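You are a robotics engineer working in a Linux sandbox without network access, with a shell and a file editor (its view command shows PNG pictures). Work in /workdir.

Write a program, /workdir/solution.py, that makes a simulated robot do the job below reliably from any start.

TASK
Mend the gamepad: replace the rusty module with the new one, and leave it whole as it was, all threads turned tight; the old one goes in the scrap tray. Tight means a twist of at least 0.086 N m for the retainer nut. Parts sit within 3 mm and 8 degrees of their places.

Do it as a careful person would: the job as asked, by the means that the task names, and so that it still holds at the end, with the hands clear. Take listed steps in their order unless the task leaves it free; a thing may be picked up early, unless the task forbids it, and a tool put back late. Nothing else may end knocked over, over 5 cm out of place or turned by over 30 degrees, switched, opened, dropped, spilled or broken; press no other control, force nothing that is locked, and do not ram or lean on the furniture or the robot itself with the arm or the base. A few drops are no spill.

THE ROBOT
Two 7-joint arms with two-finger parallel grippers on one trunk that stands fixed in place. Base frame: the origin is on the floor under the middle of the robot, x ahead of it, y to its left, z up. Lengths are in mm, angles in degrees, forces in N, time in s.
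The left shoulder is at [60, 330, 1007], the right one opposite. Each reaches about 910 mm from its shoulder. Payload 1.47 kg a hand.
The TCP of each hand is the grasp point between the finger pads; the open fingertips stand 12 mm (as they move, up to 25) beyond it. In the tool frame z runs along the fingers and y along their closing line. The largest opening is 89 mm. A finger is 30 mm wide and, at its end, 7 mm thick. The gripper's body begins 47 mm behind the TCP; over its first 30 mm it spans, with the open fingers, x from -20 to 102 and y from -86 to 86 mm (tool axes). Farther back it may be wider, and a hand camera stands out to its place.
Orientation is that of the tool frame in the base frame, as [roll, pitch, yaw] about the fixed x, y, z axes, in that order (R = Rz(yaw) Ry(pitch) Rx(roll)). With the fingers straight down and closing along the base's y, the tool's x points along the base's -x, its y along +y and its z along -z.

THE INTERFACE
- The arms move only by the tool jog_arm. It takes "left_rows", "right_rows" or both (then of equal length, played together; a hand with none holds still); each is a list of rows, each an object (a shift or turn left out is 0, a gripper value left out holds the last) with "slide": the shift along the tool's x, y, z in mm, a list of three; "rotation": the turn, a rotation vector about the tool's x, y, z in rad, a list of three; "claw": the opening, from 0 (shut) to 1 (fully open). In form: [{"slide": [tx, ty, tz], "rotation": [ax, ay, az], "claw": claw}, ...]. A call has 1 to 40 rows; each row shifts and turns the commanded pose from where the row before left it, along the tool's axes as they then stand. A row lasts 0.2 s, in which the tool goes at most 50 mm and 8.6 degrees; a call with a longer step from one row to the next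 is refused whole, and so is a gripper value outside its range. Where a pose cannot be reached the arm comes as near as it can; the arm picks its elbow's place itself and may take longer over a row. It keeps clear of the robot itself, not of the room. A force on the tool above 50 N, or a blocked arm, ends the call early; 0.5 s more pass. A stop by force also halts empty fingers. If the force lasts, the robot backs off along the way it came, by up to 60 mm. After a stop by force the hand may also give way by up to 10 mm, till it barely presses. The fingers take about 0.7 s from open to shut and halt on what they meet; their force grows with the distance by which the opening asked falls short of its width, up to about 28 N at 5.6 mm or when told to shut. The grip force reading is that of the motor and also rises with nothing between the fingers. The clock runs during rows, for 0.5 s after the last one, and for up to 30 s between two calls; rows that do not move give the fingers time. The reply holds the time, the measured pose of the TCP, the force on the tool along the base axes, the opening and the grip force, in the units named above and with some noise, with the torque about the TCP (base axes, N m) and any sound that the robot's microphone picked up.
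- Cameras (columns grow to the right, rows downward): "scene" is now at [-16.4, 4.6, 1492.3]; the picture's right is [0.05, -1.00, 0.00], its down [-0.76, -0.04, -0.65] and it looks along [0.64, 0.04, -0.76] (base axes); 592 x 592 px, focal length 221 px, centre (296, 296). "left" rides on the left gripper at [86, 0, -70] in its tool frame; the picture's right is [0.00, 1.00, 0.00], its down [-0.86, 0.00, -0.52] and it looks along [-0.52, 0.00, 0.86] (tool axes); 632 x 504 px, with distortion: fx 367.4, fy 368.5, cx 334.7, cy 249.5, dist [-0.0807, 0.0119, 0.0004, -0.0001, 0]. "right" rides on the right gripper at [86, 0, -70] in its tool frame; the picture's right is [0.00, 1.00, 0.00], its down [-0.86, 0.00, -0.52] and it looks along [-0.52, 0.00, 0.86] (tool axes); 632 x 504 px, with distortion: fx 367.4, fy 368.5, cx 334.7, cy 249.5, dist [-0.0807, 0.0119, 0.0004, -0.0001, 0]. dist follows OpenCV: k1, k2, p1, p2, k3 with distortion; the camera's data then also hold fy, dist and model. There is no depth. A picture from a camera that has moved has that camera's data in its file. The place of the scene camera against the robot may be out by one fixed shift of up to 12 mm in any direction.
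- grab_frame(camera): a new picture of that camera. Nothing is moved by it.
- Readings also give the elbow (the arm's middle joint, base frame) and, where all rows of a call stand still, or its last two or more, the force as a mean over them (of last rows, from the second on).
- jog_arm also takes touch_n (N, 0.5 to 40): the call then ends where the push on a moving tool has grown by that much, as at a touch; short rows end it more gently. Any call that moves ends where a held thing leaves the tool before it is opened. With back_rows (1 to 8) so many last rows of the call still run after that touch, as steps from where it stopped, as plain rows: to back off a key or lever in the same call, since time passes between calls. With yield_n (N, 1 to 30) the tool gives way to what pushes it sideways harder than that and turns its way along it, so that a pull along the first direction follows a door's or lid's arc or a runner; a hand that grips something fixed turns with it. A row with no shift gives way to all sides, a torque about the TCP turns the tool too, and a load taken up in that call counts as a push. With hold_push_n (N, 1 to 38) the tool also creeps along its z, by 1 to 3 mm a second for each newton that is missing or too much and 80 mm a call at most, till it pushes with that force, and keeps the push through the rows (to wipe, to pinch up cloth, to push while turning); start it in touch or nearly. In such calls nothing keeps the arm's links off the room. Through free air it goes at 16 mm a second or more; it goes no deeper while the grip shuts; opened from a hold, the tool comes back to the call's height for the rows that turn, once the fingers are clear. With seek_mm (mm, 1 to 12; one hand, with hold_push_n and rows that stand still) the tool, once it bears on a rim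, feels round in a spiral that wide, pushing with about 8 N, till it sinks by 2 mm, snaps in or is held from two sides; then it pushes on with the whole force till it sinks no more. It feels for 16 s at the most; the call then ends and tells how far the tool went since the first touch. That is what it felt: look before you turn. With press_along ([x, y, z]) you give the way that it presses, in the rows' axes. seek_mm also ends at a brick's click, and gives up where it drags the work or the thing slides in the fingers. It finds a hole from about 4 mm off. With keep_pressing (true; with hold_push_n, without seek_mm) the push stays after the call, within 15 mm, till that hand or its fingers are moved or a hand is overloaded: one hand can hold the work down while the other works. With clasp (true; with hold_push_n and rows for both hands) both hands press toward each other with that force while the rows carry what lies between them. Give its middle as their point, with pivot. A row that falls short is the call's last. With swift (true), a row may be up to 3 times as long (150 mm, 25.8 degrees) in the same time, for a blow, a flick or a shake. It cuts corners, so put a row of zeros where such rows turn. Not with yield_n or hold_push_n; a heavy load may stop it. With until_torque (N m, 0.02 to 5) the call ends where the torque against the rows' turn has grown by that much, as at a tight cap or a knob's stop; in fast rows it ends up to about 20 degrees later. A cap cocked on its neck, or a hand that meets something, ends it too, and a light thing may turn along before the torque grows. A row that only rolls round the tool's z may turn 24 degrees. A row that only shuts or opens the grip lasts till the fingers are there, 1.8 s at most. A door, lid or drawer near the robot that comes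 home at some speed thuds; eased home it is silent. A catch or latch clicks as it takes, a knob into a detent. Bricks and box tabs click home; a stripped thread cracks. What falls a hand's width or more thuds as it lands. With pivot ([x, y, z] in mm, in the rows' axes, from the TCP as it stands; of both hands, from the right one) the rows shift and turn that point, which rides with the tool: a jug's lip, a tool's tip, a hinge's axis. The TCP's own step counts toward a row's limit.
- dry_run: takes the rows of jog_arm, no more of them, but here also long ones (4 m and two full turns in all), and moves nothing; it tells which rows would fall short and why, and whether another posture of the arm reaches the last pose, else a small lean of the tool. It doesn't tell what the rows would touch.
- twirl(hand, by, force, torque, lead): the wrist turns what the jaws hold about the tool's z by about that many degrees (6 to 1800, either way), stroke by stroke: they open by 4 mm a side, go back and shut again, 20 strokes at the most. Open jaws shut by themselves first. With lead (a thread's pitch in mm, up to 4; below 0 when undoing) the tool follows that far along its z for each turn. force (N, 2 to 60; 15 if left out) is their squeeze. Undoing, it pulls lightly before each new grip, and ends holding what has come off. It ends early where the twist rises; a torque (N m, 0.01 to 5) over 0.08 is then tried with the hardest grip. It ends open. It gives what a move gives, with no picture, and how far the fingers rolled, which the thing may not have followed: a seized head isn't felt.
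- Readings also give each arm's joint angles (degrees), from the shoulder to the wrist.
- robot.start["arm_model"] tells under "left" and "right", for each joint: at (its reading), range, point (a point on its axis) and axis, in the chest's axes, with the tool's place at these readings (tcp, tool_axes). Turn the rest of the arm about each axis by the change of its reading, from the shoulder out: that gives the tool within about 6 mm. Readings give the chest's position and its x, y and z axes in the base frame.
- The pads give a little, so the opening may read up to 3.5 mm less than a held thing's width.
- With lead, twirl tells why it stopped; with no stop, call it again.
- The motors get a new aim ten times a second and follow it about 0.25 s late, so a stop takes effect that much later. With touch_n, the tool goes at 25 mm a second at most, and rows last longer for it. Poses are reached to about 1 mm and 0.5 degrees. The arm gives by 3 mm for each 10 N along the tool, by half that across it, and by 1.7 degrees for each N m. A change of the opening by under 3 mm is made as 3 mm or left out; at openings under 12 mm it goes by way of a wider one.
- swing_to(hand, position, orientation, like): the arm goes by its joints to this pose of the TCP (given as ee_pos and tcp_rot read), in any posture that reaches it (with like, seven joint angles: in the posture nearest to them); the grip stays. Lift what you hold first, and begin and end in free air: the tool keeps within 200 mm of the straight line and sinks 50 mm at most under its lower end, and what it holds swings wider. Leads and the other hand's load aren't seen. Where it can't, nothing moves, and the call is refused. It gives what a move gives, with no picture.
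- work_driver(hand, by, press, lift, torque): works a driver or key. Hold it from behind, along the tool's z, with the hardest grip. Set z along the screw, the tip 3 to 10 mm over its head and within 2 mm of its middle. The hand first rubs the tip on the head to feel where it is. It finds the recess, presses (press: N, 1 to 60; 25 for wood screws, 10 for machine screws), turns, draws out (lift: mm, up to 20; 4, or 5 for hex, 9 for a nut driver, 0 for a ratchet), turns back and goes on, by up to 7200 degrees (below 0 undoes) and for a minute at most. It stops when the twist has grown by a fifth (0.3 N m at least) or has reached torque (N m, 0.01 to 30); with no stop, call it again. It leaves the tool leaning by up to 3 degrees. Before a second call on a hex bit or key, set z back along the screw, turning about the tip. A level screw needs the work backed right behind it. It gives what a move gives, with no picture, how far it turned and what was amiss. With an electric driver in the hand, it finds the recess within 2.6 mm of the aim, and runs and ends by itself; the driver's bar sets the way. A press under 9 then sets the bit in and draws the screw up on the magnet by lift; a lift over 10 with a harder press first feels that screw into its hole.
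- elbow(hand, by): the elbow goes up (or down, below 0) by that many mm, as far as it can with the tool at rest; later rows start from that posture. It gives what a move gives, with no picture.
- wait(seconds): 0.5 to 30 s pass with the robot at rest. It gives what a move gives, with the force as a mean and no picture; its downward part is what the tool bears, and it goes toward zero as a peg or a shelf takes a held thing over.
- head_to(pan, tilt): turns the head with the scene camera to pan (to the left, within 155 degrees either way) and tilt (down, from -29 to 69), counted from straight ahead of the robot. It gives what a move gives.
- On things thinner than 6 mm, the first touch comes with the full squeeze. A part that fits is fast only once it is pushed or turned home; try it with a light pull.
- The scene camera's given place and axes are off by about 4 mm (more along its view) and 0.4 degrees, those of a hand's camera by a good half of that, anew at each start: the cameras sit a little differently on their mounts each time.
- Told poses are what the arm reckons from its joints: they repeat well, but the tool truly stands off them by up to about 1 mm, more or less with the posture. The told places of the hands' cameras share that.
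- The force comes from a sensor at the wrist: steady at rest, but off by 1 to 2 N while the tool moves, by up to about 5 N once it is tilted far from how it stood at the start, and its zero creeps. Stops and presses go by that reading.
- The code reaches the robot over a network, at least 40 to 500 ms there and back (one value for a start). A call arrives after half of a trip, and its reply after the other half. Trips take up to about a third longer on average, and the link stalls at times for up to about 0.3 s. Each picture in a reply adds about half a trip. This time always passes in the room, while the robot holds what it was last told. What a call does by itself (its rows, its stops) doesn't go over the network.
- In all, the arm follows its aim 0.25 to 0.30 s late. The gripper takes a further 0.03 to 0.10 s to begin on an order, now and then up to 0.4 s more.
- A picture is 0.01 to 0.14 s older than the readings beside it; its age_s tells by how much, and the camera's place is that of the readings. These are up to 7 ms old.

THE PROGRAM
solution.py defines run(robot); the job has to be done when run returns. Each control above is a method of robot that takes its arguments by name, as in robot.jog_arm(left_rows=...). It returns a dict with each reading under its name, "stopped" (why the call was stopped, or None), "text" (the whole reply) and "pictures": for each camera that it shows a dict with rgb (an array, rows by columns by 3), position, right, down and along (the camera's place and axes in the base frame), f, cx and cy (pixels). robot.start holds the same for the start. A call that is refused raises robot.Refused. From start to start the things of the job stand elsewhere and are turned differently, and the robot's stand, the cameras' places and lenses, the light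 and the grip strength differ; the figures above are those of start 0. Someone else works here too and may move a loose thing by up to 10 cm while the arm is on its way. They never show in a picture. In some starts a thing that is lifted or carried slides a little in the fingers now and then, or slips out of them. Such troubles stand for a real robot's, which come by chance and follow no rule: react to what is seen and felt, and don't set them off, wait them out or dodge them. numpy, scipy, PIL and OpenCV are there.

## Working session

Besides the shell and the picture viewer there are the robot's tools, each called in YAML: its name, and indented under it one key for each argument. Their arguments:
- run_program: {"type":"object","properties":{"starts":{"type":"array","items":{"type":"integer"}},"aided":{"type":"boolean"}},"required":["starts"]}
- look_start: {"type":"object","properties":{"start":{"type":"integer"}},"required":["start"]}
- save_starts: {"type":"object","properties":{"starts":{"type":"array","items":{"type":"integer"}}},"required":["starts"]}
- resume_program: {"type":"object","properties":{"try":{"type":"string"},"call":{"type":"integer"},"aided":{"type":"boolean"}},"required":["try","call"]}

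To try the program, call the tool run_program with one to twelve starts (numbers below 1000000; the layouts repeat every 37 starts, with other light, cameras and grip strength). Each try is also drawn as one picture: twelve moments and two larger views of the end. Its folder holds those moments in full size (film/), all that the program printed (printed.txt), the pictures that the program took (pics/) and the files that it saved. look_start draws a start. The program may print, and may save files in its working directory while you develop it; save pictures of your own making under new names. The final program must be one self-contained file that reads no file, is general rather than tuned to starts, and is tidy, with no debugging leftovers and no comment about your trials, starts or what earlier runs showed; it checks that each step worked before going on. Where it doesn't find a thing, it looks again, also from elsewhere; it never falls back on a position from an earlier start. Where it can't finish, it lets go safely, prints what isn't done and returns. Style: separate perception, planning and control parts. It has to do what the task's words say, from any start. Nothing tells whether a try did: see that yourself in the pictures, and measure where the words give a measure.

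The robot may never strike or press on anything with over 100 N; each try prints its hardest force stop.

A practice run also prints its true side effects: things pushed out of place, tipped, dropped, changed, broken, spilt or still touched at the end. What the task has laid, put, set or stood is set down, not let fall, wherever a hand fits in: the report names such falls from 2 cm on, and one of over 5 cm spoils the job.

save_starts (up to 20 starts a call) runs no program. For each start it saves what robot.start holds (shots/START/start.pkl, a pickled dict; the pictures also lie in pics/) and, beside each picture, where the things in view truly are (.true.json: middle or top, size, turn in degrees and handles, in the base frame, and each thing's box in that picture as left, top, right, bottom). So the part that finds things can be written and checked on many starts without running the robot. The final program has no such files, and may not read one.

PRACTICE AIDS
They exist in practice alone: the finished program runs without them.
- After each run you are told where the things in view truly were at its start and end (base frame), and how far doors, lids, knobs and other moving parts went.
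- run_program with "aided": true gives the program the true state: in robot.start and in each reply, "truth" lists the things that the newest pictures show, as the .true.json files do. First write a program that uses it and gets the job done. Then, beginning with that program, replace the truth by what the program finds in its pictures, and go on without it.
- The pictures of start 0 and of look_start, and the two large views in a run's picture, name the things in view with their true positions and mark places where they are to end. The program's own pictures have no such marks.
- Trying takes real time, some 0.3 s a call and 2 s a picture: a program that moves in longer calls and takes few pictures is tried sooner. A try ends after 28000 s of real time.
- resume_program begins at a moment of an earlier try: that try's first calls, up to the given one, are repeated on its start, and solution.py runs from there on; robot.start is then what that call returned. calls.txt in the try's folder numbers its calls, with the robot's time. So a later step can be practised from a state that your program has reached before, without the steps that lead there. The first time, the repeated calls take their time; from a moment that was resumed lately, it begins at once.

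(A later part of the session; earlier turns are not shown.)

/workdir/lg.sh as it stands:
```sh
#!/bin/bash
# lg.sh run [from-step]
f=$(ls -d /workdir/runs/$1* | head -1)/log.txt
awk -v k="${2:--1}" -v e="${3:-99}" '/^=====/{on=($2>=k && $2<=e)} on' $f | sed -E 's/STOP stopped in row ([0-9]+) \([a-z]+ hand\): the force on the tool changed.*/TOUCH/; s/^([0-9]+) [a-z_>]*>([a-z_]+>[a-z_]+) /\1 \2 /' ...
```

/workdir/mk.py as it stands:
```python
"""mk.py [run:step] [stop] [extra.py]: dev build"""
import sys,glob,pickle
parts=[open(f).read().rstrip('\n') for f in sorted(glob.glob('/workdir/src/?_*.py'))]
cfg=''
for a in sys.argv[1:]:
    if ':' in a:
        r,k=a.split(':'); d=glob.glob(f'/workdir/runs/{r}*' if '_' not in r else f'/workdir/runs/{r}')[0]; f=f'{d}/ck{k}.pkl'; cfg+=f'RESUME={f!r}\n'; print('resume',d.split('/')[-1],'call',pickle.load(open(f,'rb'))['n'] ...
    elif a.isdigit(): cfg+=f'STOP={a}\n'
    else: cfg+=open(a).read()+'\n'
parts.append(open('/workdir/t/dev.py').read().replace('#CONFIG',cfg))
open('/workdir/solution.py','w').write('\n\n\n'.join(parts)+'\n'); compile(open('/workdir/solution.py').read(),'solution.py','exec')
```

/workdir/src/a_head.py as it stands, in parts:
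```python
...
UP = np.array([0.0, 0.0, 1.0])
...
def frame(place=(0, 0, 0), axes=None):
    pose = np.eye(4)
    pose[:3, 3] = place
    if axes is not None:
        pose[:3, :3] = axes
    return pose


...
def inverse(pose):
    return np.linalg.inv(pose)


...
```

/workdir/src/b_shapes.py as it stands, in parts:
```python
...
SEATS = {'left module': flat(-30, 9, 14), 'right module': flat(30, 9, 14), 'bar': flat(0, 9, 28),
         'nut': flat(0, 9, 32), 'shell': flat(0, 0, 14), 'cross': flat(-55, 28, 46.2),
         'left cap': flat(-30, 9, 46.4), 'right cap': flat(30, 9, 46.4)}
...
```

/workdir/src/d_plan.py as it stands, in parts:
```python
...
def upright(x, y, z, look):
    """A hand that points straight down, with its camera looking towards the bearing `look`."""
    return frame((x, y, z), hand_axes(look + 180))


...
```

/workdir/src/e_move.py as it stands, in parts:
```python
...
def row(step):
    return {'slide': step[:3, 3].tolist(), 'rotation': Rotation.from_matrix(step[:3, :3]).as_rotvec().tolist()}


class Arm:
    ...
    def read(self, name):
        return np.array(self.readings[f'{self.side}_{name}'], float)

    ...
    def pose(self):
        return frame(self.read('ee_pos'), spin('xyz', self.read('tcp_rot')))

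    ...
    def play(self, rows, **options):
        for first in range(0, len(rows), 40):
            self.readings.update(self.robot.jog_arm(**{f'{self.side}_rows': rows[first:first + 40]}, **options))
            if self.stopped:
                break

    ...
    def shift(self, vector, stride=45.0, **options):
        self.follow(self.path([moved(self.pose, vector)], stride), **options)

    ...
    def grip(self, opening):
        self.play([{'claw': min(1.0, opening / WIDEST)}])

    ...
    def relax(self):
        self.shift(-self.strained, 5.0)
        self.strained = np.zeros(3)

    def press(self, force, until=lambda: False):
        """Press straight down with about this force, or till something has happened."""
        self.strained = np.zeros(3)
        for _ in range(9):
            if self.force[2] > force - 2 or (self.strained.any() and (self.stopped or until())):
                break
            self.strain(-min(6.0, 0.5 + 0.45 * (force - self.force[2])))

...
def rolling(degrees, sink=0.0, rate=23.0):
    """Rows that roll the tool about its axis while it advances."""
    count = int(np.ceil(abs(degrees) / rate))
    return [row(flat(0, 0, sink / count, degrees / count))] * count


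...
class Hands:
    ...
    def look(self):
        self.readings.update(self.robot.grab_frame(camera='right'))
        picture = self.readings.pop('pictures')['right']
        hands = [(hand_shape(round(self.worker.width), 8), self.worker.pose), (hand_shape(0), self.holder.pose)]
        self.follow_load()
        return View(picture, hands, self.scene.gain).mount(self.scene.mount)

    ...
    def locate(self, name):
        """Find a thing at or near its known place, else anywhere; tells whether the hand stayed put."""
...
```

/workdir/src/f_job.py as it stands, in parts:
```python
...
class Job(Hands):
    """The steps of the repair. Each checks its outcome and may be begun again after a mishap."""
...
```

```bash
cd /workdir && f=$(ls shots/0/pics/*scene.true.json 2>/dev/null || find shots/0 -name '*.true.json' | head -1); echo $f; head -c 1500 $f; echo; ./lg.sh 026 5 8 | grep -v settle | head -120
```

```text
shots/0/pics/000_scene.true.json
{"time_s": 0.0, "things": [{"name": "gamepad body", "centre": [634.0, -49.0, 766.0], "size": [166.0, 94.0, 52.0], "yaw": -58.0, "tilt": 0, "foot_top_z": [740.0, 792.0], "box": [299, 288, 337, 303]}, {"name": "module", "centre": [783.0, -92.0, 750.0], "size": [20.0, 20.0, 40.0], "yaw": -171.0, "tilt": 90, "foot_top_z": [740.0, 760.0]}, {"name": "top shell", "centre": [634.0, -49.0, 770.0], "size": [166.0, 94.0, 32.0], "yaw": -58.0, "tilt": 0, "foot_top_z": [754.0, 786.0], "box": [299, 272, 338, 302]}, {"name": "direction cross", "centre": [629.0, 13.0, 791.0], "size": [23.0, 23.0, 10.0], "yaw": -58.0, "tilt": 0, "foot_top_z": [786.0, 796.0]}, {"name": "thumb cap", "centre": [626.0, -19.0, 795.0], "size": [22.0, 22.0, 17.0], "yaw": -58.0, "tilt": 0, "foot_top_z": [786.0, 803.0]}, {"name": "thumb cap", "centre": [658.0, -70.0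, 795.0], "size": [22.0, 22.0, 17.0], "yaw": -58.0, "tilt": 0, "foot_top_z": [786.0, 803.0]}, {"name": "scrap tray", "top": [503.0, 95.0, 744.0], "size": [100.0, 70.0], "yaw": -124.0}, {"name": "scrap tray", "centre": [503.0, 95.0, 751.0], "size": [110.0, 80.0, 22.0], "yaw": -124.0, "tilt": 0, "foot_top_z": [740.0, 762.0], "box": [266, 298, 298, 326]}, {"name": "leaflet", "centre": [727.0, 197.0, 873.0], "size": [420.0, 193.0, 265.0], "yaw": -45.0, "tilt": 0, "foot_top_z": [740.0, 1005.0], "box": [204, 201, 311, 309]}]}
===== 5 take off the right cap call 73
74 travel>go R t 143.2 [635.1, -95.5, 868.1] F [0.0, 0.2, 0.1] Mz 0.01 w 30.3  q [43, 38, -28, 85, 19, 62, 68]
    see pad [628.7 -64.8 739.9] -94.5 share 0.95 [ 0.4 -0.   0. ]
76 take>lower R t 146.6 [635.0, -96.1, 818.1] F [0.0, 0.1, 0.4] Mz 0.0 w 30.3  
77 take>grip R t 147.9 [635.2, -95.9, 817.6] F [1.4, 1.0, 0.2] Mz 0.01 w 18.9  
78 pull>shift R t 149.2 [635.2, -95.9, 817.6] F [4.6, 2.1, -9.1] Mz 0.01 w 18.9  
79 pull>shift R t 150.6 [635.2, -95.8, 817.7] F [5.8, 1.6, -14.4] Mz 0.0 w 18.9  
80 pull>shift R t 151.8 [635.3, -95.8, 817.7] F [3.4, 1.3, -17.5] Mz -0.02 w 18.9  
81 pull>shift R t 152.9 [639.9, -94.3, 834.8] F [0.0, 0.4, 0.4] Mz 0.0 w 18.9  heard: pop, pop 
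82 pull_off>lift_off R t 155.4 [635.0, -95.5, 867.2] F [0.2, -0.1, -0.1] Mz 0.0 w 18.9  heard: snap 
83 travel>go R t 157.6 [688.6, -160.9, 795.2] F [-0.2, 0.4, 0.0] Mz 0.0 w 18.9  q [32, 49, -24, 77, 22, 58, 60]
84 set_down>lower R t 160.2 [688.1, -159.4, 771.3] F [0.7, 0.3, 1.1] Mz 0.0 w 18.9 TOUCH
85 let_load_go>grip R t 161.4 [688.1, -159.9, 771.4] F [0.0, 0.2, 0.2] Mz -0.01 w 30.3  
86 set_down>go R t 162.8 [687.6, -159.9, 820.8] F [0.0, 0.0, 0.0] Mz 0.0 w 30.3  
===== 6 take off the cross call 86
87 travel>go R t 166.6 [661.1, -12.1, 863.2] F [0.1, -0.2, -0.2] Mz 0.0 w 30.3  q [30, 50, -4, 60, 4, 70, -14]
    see pad [628.  -64.5 739.9] -94.5 share 0.66 [-0.7  0.4  0. ]
89 take>lower R t 170.0 [659.7, -11.3, 814.2] F [-0.2, -0.1, 0.3] Mz 0.01 w 30.3  
90 take>grip R t 171.1 [660.2, -11.6, 813.8] F [-0.2, -0.3, 0.1] Mz 0.02 w 21.8  
91 pull>shift R t 172.4 [661.0, -11.3, 821.2] F [-0.7, 0.6, 0.1] Mz -0.01 w 21.8  heard: pop 
92 pull_off>lift_off R t 175.4 [659.3, -11.6, 862.7] F [-0.1, -0.1, 0.4] Mz -0.01 w 21.8  
93 travel>go R t 178.2 [663.3, -256.3, 791.3] F [-0.1, 0.2, 0.3] Mz 0.0 w 21.8  q [14, 39, -8, 92, 7, 49, -38]
94 set_down>lower R t 180.8 [665.4, -255.2, 767.1] F [0.3, 0.0, 1.4] Mz -0.01 w 21.8 TOUCH
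95 let_load_go>grip R t 182.0 [664.9, -255.1, 766.7] F [-0.2, 0.0, 0.3] Mz 0.0 w 31.8  
96 set_down>go R t 183.3 [664.7, -256.2, 817.3] F [-0.1, -0.1, 0.2] Mz -0.01 w 31.8  
===== 7 take off the shell call 96
97 let_pad_go>shift L t 185.4 [604.1, -62.7, 802.6] F [-3.1, 0.8, 18.9] Mz 0.13 w 0.0  
98 let_pad_go>shift L t 186.8 [601.3, -59.9, 805.8] F [-0.6, -0.7, -0.3] Mz 0.1 w 0.0  
99 travel>go R t 189.1 [519.9, -460.8, 980.1] F [0.0, 0.3, 0.0] Mz 0.01 w 31.8  q [3, 1, -19, 114, 1, 65, -37]
100 travel>go L t 193.1 [630.7, -26.9, 831.7] F [-1.4, -0.6, 0.8] Mz 0.2 w 0.0  q [-41, 101, 78, 108, -175, 27, 76]
101 travel>go R t 197.3 [644.6, -68.0, 836.2] F [0.2, -0.1, 0.3] Mz 0.01 w 72.2  q [13, 35, 6, 95, 32, 44, -90]
    see pad [628.1 -64.4 739.9] -94.5 share 0.87 [0.2 0.1 0. ]
103 bear_down>go L t 198.8 [629.8, -27.1, 819.8] F [-1.5, -0.2, 0.9] Mz 0.16 w 0.0  
104 bear_down>lower L t 201.2 [630.5, -26.3, 811.9] F [-0.6, -0.2, 1.3] Mz 0.14 w 0.0 TOUCH
105 bear_down>press L t 203.2 [628.8, -25.0, 811.1] F [13.7, -13.2, 29.3] Mz 0.32 w 0.0  
106 travel>go R t 205.1 [645.8, -68.2, 836.0] F [0.2, 0.1, 0.2] Mz 0.01 w 72.2  q [13, 36, 6, 94, 32, 44, -90]
    see pad [627.6 -63.9 739.9] -94.4 share 0.84 [-0.5  0.5  0. ]
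108 take>lower R t 208.4 [645.4, -67.6, 785.8] F [0.0, 0.3, 0.2] Mz 0.01 w 72.2  
109 take>grip R t 210.1 [644.8, -67.8, 785.9] F [-2.3, -1.4, 0.8] Mz 0.03 w 58.1  
110 pull>shift R t 211.4 [643.1, -67.7, 786.0] F [-1.5, 0.7, -13.0] Mz -0.09 w 58.1  
111 pull>shift R t 212.8 [645.4, -66.2, 795.3] F [2.4, 1.7, -5.5] Mz 0.02 w 58.1  heard: pop 
112 let_pad_go>shift L t 214.7 [626.7, -25.7, 811.4] F [-3.6, 1.7, 13.1] Mz 0.15 w 0.0  
113 let_pad_go>shift L t 216.1 [627.7, -25.4, 819.6] F [-1.2, 0.1, 0.8] Mz 0.11 w 0.0  
114 pull_off>shift L t 217.7 [546.2, 49.4, 820.0] F [-1.3, -0.3, 0.5] Mz 0.16 w 0.0  
115 pull_off>lift_off R t 220.6 [644.3, -67.9, 835.8] F [0.2, 0.0, -0.2] Mz 0.02 w 58.1  
116 travel>go R t 223.4 [776.2, -181.8, 798.0] F [0.4, 0.2, -0.2] Mz 0.03 w 58.1  q [7, 55, 0, 68, 33, 47, -80]
117 set_down>lower R t 226.2 [776.0, -181.7, 771.9] F [0.3, 0.1, 1.0] Mz 0.04 w 58.1 TOUCH
118 let_load_go>grip R t 227.3 [775.4, -181.7, 772.2] F [0.2, 0.2, 0.2] Mz 0.02 w 72.2  
119 set_down>go R t 228.7 [775.2, -181.2, 822.1] F [0.0, 0.3, 0.4] Mz -0.01 w 72.2  
===== 8 unscrew the nut call 119
120 travel>go R t 232.5 [519.9, -458.6, 979.6] F [0.1, 0.0, 0.2] Mz 0.0 w 72.2  q [7, 1, -23, 114, 0, 65, -36]
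121 travel>go L t 236.2 [389.9, 420.1, 1111.0] F [-0.2, -0.2, -0.2] Mz -0.02 w 0.0  q [-108, 57, 133, 114, -40, 108, -57]
122 travel>go R t 241.1 [639.3, -66.8, 848.9] F [0.1, 0.0, 0.0] Mz 0.0 w 23.7  q [39, 41, -20, 81, 14, 61, 127]
    see pad [625.2 -63.3 739.9] -94.9 share 0.86 [-2.5  0.6  0. ]
124 take>lower R t 244.6 [632.9, -64.4, 799.6] F [0.1, 0.1, 0.4] Mz 0.0 w 23.7  
126 take>grip R t 246.9 [634.7, -63.8, 799.6] F [-0.4, 0.3, 0.3] Mz 0.0 w 16.3  
127 unscrew>shift R t 248.0 [634.7, -63.9, 799.6] F [-2.4, 0.0, 7.1] Mz -0.02 w 16.3  
128 unscrew>roll R t 251.2 [634.8, -64.4, 799.8] F [0.1, -0.5, 6.0] Mz -0.02 w 15.9  
129 unscrew>shift R t 252.3 [635.0, -64.4, 799.8] F [-1.2, -1.9, 0.7] Mz -0.01 w 15.9  
130 unscrew>shift R t 253.4 [634.9, -63.5, 802.5] F [-0.1, 0.2, -2.6] Mz -0.01 w 15.9  
131 unscrew>shift R t 254.6 [634.8, -63.9, 799.7] F [-0.4, -0.4, 0.1] Mz -0.01 w 15.9  
132 unscrew>grip R t 255.7 [634.8, -63.9, 799.8] F [0.1, 0.1, 0.2] Mz 0.0 w 24.1  
133 unscrew>roll R t 258.8 [634.8, -64.3, 799.0] F [0.1, 0.5, 0.2] Mz 0.0 w 24.1  
134 unscrew>grip R t 260.0 [634.3, -63.8, 799.2] F [-0.9, -0.1, 0.4] Mz -0.01 w 15.9  
135 unscrew>roll R t 263.1 [634.6, -63.7, 799.6] F [-0.5, 0.3, 0.0] Mz -0.01 w 15.9  
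136 unscrew>shift R t 264.4 [634.6, -64.3, 802.3] F [-0.1, 0.2, -2.5] Mz 0.0 w 15.9  
137 unscrew>shift R t 265.5 [634.6, -64.1, 799.6] F [0.0, 0.0, 0.4] Mz 0.0 w 15.5  
138 unscrew>grip R t 266.6 [634.6, -64.1, 799.6] F [-0.1, 0.5, 0.2] Mz 0.0 w 24.1  
139 unscrew>roll R t 269.9 [634.3, -63.7, 799.4] F [-0.2, 0.3, 0.2] Mz 0.0 w 24.1  
140 unscrew>grip R t 271.1 [634.4, -63.7, 799.4] F [0.1, 0.4, 0.3] Mz 0.0 w 15.5  
141 unscrew>roll R t 274.2 [634.1, -63.6, 799.9] F [-0.9, -0.4, 2.5] Mz 0.01 w 15.5  
142 unscrew>shift R t 275.4 [634.1, -63.7, 801.6] F [-0.1, 0.2, -2.6] Mz 0.0 w 15.5  
143 unscrew>shift R t 276.5 [634.3, -63.7, 799.9] F [-1.7, -0.5, 1.4] Mz 0.0 w 15.5  
144 unscrew>grip R t 277.6 [634.5, -63.8, 798.8] F [0.2, 0.3, 0.5] Mz 0.0 w 24.1  
145 unscrew>roll R t 280.9 [634.8, -64.0, 799.3] F [0.3, 0.0, 0.1] Mz -0.01 w 24.1  
146 unscrew>grip R t 282.0 [634.4, -63.8, 799.0] F [-0.1, 0.4, 0.4] Mz 0.0 w 15.5  
147 unscrew>roll R t 285.1 [634.9, -63.7, 799.6] F [-1.6, -0.2, 0.2] Mz -0.01 w 15.5  
148 unscrew>shift R t 286.3 [634.6, -63.7, 802.4] F [0.0, 0.2, -2.6] Mz 0.0 w 15.5  
149 unscrew>shift R t 287.4 [634.5, -63.8, 799.5] F [-0.1, -0.3, -0.5] Mz -0.01 w 15.5  
150 unscrew>grip R t 288.6 [634.5, -63.8, 799.6] F [-0.1, 0.2, 0.3] Mz 0.0 w 24.1  
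151 unscrew>roll R t 291.9 [634.7, -63.9, 799.0] F [-0.2, 0.1, 0.2] Mz 0.0 w 24.1  
152 unscrew>grip R t 293.2 [634.9, -63.9, 799.1] F [0.0, 0.2, 0.3] Mz 0.0 w 15.5  
153 unscrew>roll R t 296.3 [634.6, -63.6, 799.6] F [-0.5, -0.2, -0.2] Mz 0.01 w 15.5  
154 unscrew>shift R t 297.5 [634.5, -63.6, 802.5] F [0.2, 0.3, -2.5] Mz 0.0 w 15.5  
155 unscrew>shift R t 298.6 [634.9, -63.8, 799.3] F [0.0, 0.1, -0.8] Mz 0.0 w 15.5  
156 unscrew>grip R t 299.8 [635.0, -63.8, 799.4] F [-0.1, 0.3, 0.3] Mz 0.0 w 24.1  
157 unscrew>roll R t 303.0 [634.5, -64.3, 799.2] F [-0.2, -0.2, 0.3] Mz 0.0 w 24.1  
158 unscrew>grip R t 304.4 [634.8, -64.0, 799.3] F [0.2, 0.0, 0.1] Mz 0.0 w 15.5  
159 unscrew>roll R t 307.6 [634.2, -63.6, 799.6] F [-0.1, -0.1, 0.0] Mz 0.0 w 15.5  
160 unscrew>shift R t 308.7 [634.8, -63.9, 802.0] F [-0.1, 0.2, -2.3] Mz 0.0 w 15.5  
161 unscrew>shift R t 309.8 [634.9, -63.9, 799.7] F [-0.6, -0.6, 0.9] Mz -0.01 w 15.5  
162 unscrew>grip R t 311.0 [634.9, -63.8, 799.6] F [0.0, 0.2, 0.1] Mz 0.0 w 24.1  
163 unscrew>roll R t 314.3 [634.3, -63.6, 799.3] F [-0.2, 0.2, 0.3] Mz 0.0 w 24.1  
164 unscrew>grip R t 315.4 [634.4, -63.7, 799.4] F [0.1, 0.0, 0.4] Mz 0.0 w 15.5  
165 unscrew>roll R t 318.6 [634.3, -63.5, 799.8] F [-1.2, -0.5, 2.1] Mz 0.01 w 15.5  
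166 unscrew>shift R t 319.8 [634.8, -63.8, 802.4] F [-0.1, 0.3, -1.9] Mz 0.0 w 15.5  
167 unscrew>shift R t 320.9 [635.2, -63.8, 799.9] F [-0.6, -0.3, 1.3] Mz -0.01 w 15.5  
168 unscrew>grip R t 322.0 [634.4, -63.4, 799.5] F [-0.1, 0.2, 0.4] Mz -0.01 w 24.1  
169 unscrew>roll R t 325.3 [634.3, -63.7, 799.3] F [0.0, 0.5, 0.3] Mz 0.0 w 24.1  
170 unscrew>grip R t 326.4 [634.6, -64.0, 799.1] F [0.0, 0.2, 0.4] Mz -0.01 w 15.5  
171 unscrew>roll R t 329.6 [634.4, -63.7, 800.0] F [0.2, 0.2, 0.0] Mz 0.0 w 15.5  
172 unscrew>shift R t 330.7 [634.0, -63.9, 803.4] F [0.0, 0.0, -0.4] Mz -0.01 w 15.5  
173 unscrew>lift_off R t 333.9 [634.6, -63.9, 853.2] F [-0.1, 0.1, 0.3] Mz 0.0 w 15.5  
174 travel>go R t 336.1 [556.6, -88.4, 792.4] F [-0.3, 0.1, 0.3] Mz 0.0 w 15.5  q [-5, 34, 34, 108, -26, 46, -116]
175 set_down>lower R t 338.6 [556.1, -88.3, 765.6] F [0.2, 0.4, 0.7] Mz 0.0 w 15.5 TOUCH
176 let_load_go>grip R t 339.8 [556.0, -88.3, 765.6] F [-0.1, 0.3, 0.4] Mz 0.0 w 24.1  
177 set_down>go R t 341.2 [556.8, -87.9, 815.7] F [0.0, 0.1, 0.1] Mz -0.01 w 24.1  
```

```bash
cd /workdir && cat > t/x1.py <<'EOF'
def tr(self,*names):
    return [(t['name'],t.get('centre'),t['yaw'],{k:v for k,v in t.items() if k not in('name','centre','yaw','size','box','foot_top_z','tilt')}) for t in self.readings.get('truth',[]) if any(n in t['name'] for n in names)]
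def x_screw(self):
    w=self.worker
    start=self.scene.pose('pad') @ SEATS['nut'] @ upright(0,0,29,0)
    w.play(rolling(-280))
    w.play([row(inverse(w.pose) @ frame(start[:3,3],w.pose[:3,:3]))])
    self.look(); LOG(self.readings.keys()); LOG(tr(self,'nut','body','bar'))
    w.grip(0); w.press(4); LOG(w.read('gripper_force'))
    tot=0
    for k in range(16):
        w.play(rolling(5,0.013,2.5)+[{},{}]); tot+=5
        LOG('   ',tot,w.read('moment'),w.read('tcp_rot')[2],tr(self,'nut','body','bar'))
    w.play([{}]*5)
    w.grip(24); w.relax()
    self.readings.update(self.robot.twirl(hand='right',by=90,force=60,torque=0.2,lead=0.8)); LOG(self.readings['text']); LOG(tr(self,'nut','body','bar'))
    w.shift(40*UP); self.locate('pad')
Job.screw_on=x_screw
EOF
python3 mk.py 027:14 15 t/x1.py
```

```text
resume 027_start0 call 249
```

resume_program:
  try: "028_start0"
  call: 334
  aided: true

```text
start 0: the program ran to its end; ended at 693 s after 29 calls; force stops 0; side effects: none; picture: runs/030_start0/film.png
truly, at the start (base frame, mm): gamepad body middle [634.0, -49.0, 766.0], turned -58.0 degrees; module middle [783.0, -92.0, 750.0], turned -171.0 degrees; top shell middle [634.0, -49.0, 770.0], turned -58.0 degrees; direction cross middle [629.0, 13.0, 791.0], turned -58.0 degrees; thumb cap middle [626.0, -19.0, 795.0], turned -58.0 degrees; thumb cap middle [658.0, -70.0, 795.0], turned -58.0 degrees; scrap tray top [503.0, 95.0, 744.0], turned -124.0 degrees; scrap tray middle [503.0, 95.0, 751.0], turned -124.0 degrees; leaflet middle [727.0, 197.0, 873.0], turned -45.0 degrees
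truly, at the end (base frame, mm): gamepad body middle [633.0, -55.0, 766.0], turned 179.0 degrees; retainer bar middle [633.0, -65.0, 770.0], turned 178.0 degrees; module middle [663.0, -65.0, 774.0], turned 89.0 degrees; module middle [603.0, -64.0, 774.0], turned 179.0 degrees; retainer nut middle [633.0, -64.0, 777.0], turned -104.0 degrees; top shell middle [760.0, -172.0, 756.0], turned -114.0 degrees; thumb cap middle [640.0, -197.0, 748.0], turned -95.0 degrees; thumb cap middle [688.0, -159.0, 748.0], turned -94.0 degrees; rusty module middle [506.0, 92.0, 764.0], turned 146.0 degrees; scrap tray top [503.0, 95.0, 744.0], turned -124.0 degrees; scrap tray middle [503.0, 95.0, 751.0], turned -124.0 degrees; leaflet middle [727.0, 197.0, 873.0], turned -45.0 degrees; leaflet middle [1037.0, -108.0, 873.0], turned 135.0 degrees
FAILED step 14 screw the nut on ValueError('need at least one array to concatenate')
```

```bash
cd /workdir && W=260 ./lg.sh 030
```

```text
===== 14 screw the nut on call 249
250 x_screw R t 649.8 [635.2, -63.2, 800.8] F [-0.3, 0.6, 0.1] Mz -0.01 w 24.1  
251 x_screw R t 650.8 [634.6, -63.9, 801.2] F [-0.1, 0.4, 0.1] Mz 0.0 w 24.1  
dict_keys(['stopped', 'text', 't', 'left_ee_pos', 'left_tcp_rot', 'left_wrist_force', 'left_moment', 'left_width', 'left_gripper_force', 'left_joint angles', 'left_elbow', 'right_ee_pos', 'right_tcp_rot', 'right_wrist_force', 'right_moment', 'right_width', 'ri
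[('gamepad body', [626.0, -63.0, 766.0], -93.0, {}), ('retainer bar', [636.0, -63.0, 770.0], -93.0, {}), ('retainer nut', [635.0, -63.0, 777.0], 14.0, {})]
253 x_screw>grip R t 652.2 [634.6, -63.8, 801.3] F [-0.1, 0.9, -0.2] Mz 0.0 w 16.6  
254 strain>shift R t 653.4 [634.6, -63.8, 801.3] F [-2.0, -0.4, 3.5] Mz 0.0 w 16.6  
28.0
255 x_screw R t 654.9 [634.7, -63.7, 801.3] F [-2.7, -0.1, 5.1] Mz 0.03 w 16.6  
    5 [-0.13  0.02  0.03] 153.0 [('gamepad body', [626.0, -64.0, 766.0], -93.0, {}), ('retainer bar', [636.0, -64.0, 770.0], -94.0, {}), ('retainer nut', [635.0, -64.0, 777.0], 8.0, {})]
256 x_screw R t 656.4 [634.7, -63.7, 801.3] F [-0.1, 0.7, 3.9] Mz 0.06 w 16.6  
    10 [-0.13  0.05  0.06] 147.9 [('gamepad body', [626.0, -64.0, 766.0], -93.0, {}), ('retainer bar', [636.0, -64.0, 770.0], -94.0, {}), ('retainer nut', [635.0, -64.0, 777.0], 3.0, {})]
257 x_screw R t 658.0 [634.6, -63.6, 801.2] F [-0.1, 0.6, 4.3] Mz 0.08 w 16.6  
    15 [-0.14  0.06  0.08] 143.3 [('gamepad body', [626.0, -64.0, 766.0], -93.0, {}), ('retainer bar', [636.0, -64.0, 770.0], -94.0, {}), ('retainer nut', [635.0, -64.0, 777.0], -1.0, {})]
258 x_screw R t 659.6 [634.6, -63.6, 801.2] F [-0.5, -0.1, 4.1] Mz 0.12 w 16.6  
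    20 [-0.08  0.04  0.12] 138.3 [('gamepad body', [626.0, -63.0, 766.0], -93.0, {}), ('retainer bar', [636.0, -64.0, 770.0], -94.0, {}), ('retainer nut', [635.0, -64.0, 777.0], -6.0, {})]
259 x_screw R t 661.1 [634.7, -63.6, 801.1] F [-0.3, 0.6, 2.8] Mz 0.13 w 16.6  
    25 [-0.05 -0.05  0.13] 133.2 [('gamepad body', [626.0, -63.0, 766.0], -93.0, {}), ('retainer bar', [636.0, -64.0, 770.0], -94.0, {}), ('retainer nut', [635.0, -64.0, 777.0], -8.0, {})]
260 x_screw R t 662.7 [634.7, -63.4, 801.0] F [0.5, 0.2, 3.2] Mz 0.1 w 16.6  
    30 [-0.03 -0.06  0.1 ] 128.2 [('gamepad body', [626.0, -63.0, 766.0], -93.0, {}), ('retainer bar', [636.0, -64.0, 770.0], -94.0, {}), ('retainer nut', [635.0, -64.0, 777.0], -8.0, {})]
261 x_screw R t 664.2 [634.7, -63.5, 800.9] F [-1.7, 0.3, 3.9] Mz 0.08 w 16.6  
    35 [-0.13  0.04  0.08] 123.1 [('gamepad body', [626.0, -63.0, 766.0], -93.0, {}), ('retainer bar', [636.0, -64.0, 770.0], -94.0, {}), ('retainer nut', [635.0, -64.0, 777.0], -8.0, {})]
262 x_screw R t 665.8 [634.8, -63.5, 800.8] F [0.8, 0.5, 3.3] Mz 0.07 w 16.6  
    40 [-0.05 -0.03  0.07] 118.3 [('gamepad body', [626.0, -63.0, 766.0], -93.0, {}), ('retainer bar', [636.0, -64.0, 770.0], -94.0, {}), ('retainer nut', [635.0, -64.0, 777.0], -8.0, {})]
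263 x_screw R t 667.3 [634.5, -63.1, 800.7] F [0.6, 1.0, 2.9] Mz 0.03 w 16.3  
    45 [-0.08  0.01  0.03] 112.9 [('gamepad body', [626.0, -63.0, 766.0], -93.0, {}), ('retainer bar', [636.0, -64.0, 770.0], -94.0, {}), ('retainer nut', [635.0, -64.0, 777.0], -8.0, {})]
264 x_screw R t 668.9 [634.7, -63.2, 800.6] F [0.6, 0.4, 3.1] Mz -0.02 w 15.9  
    50 [ 0.   -0.06 -0.02] 107.9 [('gamepad body', [626.0, -63.0, 766.0], -93.0, {}), ('retainer bar', [636.0, -64.0, 770.0], -94.0, {}), ('retainer nut', [635.0, -64.0, 777.0], -8.0, {})]
265 x_screw R t 670.4 [634.7, -63.0, 800.4] F [0.6, 0.8, 3.3] Mz 0.11 w 15.5  
    55 [-0.04 -0.06  0.11] 103.1 [('gamepad body', [626.0, -64.0, 766.0], -94.0, {}), ('retainer bar', [635.0, -64.0, 770.0], -95.0, {}), ('retainer nut', [635.0, -64.0, 777.0], -9.0, {})]
266 x_screw R t 671.9 [634.4, -63.3, 800.4] F [1.2, 1.5, 3.0] Mz 0.16 w 15.9  
    60 [-0.05 -0.03  0.16] 98.4 [('gamepad body', [626.0, -64.0, 766.0], -94.0, {}), ('retainer bar', [635.0, -65.0, 770.0], -95.0, {}), ('retainer nut', [635.0, -64.0, 777.0], -11.0, {})]
267 x_screw R t 673.5 [634.5, -63.3, 800.3] F [-1.3, 0.2, 4.1] Mz 0.21 w 15.9  
    65 [-0.04  0.01  0.21] 93.4 [('gamepad body', [626.0, -64.0, 766.0], -94.0, {}), ('retainer bar', [635.0, -65.0, 770.0], -95.0, {}), ('retainer nut', [635.0, -64.0, 777.0], -15.0, {})]
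268 x_screw R t 675.0 [634.4, -63.2, 800.2] F [-0.3, 0.0, 3.7] Mz 0.18 w 16.3  
    70 [-0.07  0.05  0.18] 88.3 [('gamepad body', [625.0, -64.0, 766.0], -95.0, {}), ('retainer bar', [635.0, -65.0, 770.0], -96.0, {}), ('retainer nut', [634.0, -64.0, 777.0], -17.0, {})]
269 x_screw R t 676.5 [634.4, -63.4, 799.9] F [-0.5, 0.6, 2.6] Mz 0.16 w 16.6  
    75 [-0.07 -0.03  0.16] 83.4 [('gamepad body', [625.0, -64.0, 766.0], -95.0, {}), ('retainer bar', [635.0, -65.0, 770.0], -96.0, {}), ('retainer nut', [634.0, -64.0, 777.0], -17.0, {})]
270 x_screw R t 678.1 [634.1, -63.6, 799.8] F [0.2, 0.1, 2.7] Mz 0.12 w 16.6  
    80 [-0.03 -0.02  0.12] 78.0 [('gamepad body', [625.0, -64.0, 766.0], -95.0, {}), ('retainer bar', [635.0, -65.0, 770.0], -96.0, {}), ('retainer nut', [634.0, -64.0, 777.0], -18.0, {})]
271 x_screw R t 679.8 [634.1, -63.6, 799.8] F [0.1, -0.1, 2.7] Mz 0.1 w 16.6  
272 x_screw>grip R t 681.0 [633.9, -63.6, 798.6] F [-0.1, 0.5, 0.0] Mz -0.01 w 24.1  
273 relax>shift R t 682.1 [634.3, -63.5, 800.9] F [0.0, 0.3, -0.2] Mz -0.01 w 24.1  
274 x_screw R t 690.5 [633.7, -64.3, 800.7] F [-0.2, 0.5, 0.1] Mz -0.01 w 25.9  fingers rolled: 90.0 strokes: 2 
t: 690.5
left_ee_pos: [388.5, 419.0, 1109.5]
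left_tcp_rot: [179.9, -0.1, -84.7]
left_wrist_force: [-0.6, -0.3, -0.2]
left_mean force: [-0.5, -0.21, 0.02]
left_moment: [0.04, -0.08, -0.01]
left_width: 0.0
left_gripper_force: 22.0
left_joint angles: [-109.6, 55.8, 133.5, 114.6, -38.6, 106.4, -57.7]
left_elbow: [20.9, 552.0, 1202.0]
right_ee_pos: [633.7, -64.3, 800.7]
right_tcp_rot: [-179.8, -0.1, -11.9]
right_wrist_force: [-0.2, 0.5, 0.1]
right_mean force: [-0.03, 0.36, 0.09]
right_moment: [-0.07, -0.03, -0.01]
right_width: 25.9
right_gripper_force: 0.1
right_joint angles: [29.0, 42.0, -5.5, 84.8, 4.7, 53.2, 34.0]
right_elbow: [268.0, -220.9, 1189.9]
chest position: [-0.1, -0.0, 1007.0]
chest axes: [[1.0, 0.0, 0.0], [0.0, 1.0, 0.0], [0.0, 0.0, 1.0]]
head pan, tilt: [3.1, 49.8]
fingers rolled: 90.0
strokes: 2
[('gamepad body', [633.0, -55.0, 766.0], 179.0, {}), ('retainer bar', [633.0, -65.0, 770.0], 178.0, {}), ('retainer nut', [633.0, -64.0, 777.0], -104.0, {})]
275 x_screw>shift R t 692.0 [634.4, -64.7, 841.0] F [0.0, 0.7, -0.2] Mz -0.01 w 25.9  
    see pad [628.4 -46.1 739.9] -99.6 share 0.03 [ 2.7 16.8  0. ]
Traceback (most recent call last):
  File "solution.py", line 1481, in dev_run
    try: getattr(job,'persist',lambda s:s())(step)
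         ~~~~~~~~~~~~~~~~~~~~~~~~~~~~~~~~~~~^^^^^^
  File "solution.py", line 1481, in <lambda>
    try: getattr(job,'persist',lambda s:s())(step)
                                        ~^^
  File "solution.py", line 1443, in x_screw
    w.shift(40*UP); self.locate('pad')
                    ~~~~~~~~~~~^^^^^^^
  File "solution.py", line 1075, in locate
    if self.scene.track(view, name) or self.scene.search([view], name):
                                       ~~~~~~~~~~~~~~~~~^^^^^^^^^^^^^^
  File "solution.py", line 651, in search
    for fit in candidates(view, shape, moved(rest, self.top * UP), paint, symmetry, allowed)]
               ~~~~~~~~~~^^^^^^^^^^^^^^^^^^^^^^^^^^^^^^^^^^^^^^^^^^^^^^^^^^^^^^^^^^^^^^^^^^^
  File "solution.py", line 502, in candidates
    centre = carry(rest, shape.centre(paint))
                         ~~~~~~~~~~~~^^^^^^^
  File "solution.py", line 153, in centre
    corners = np.vstack([np.vstack(solid[:2]) for solid in self.solids if PAINT[paint] in solid[2:]])
ValueError: need at least one array to concatenate
```

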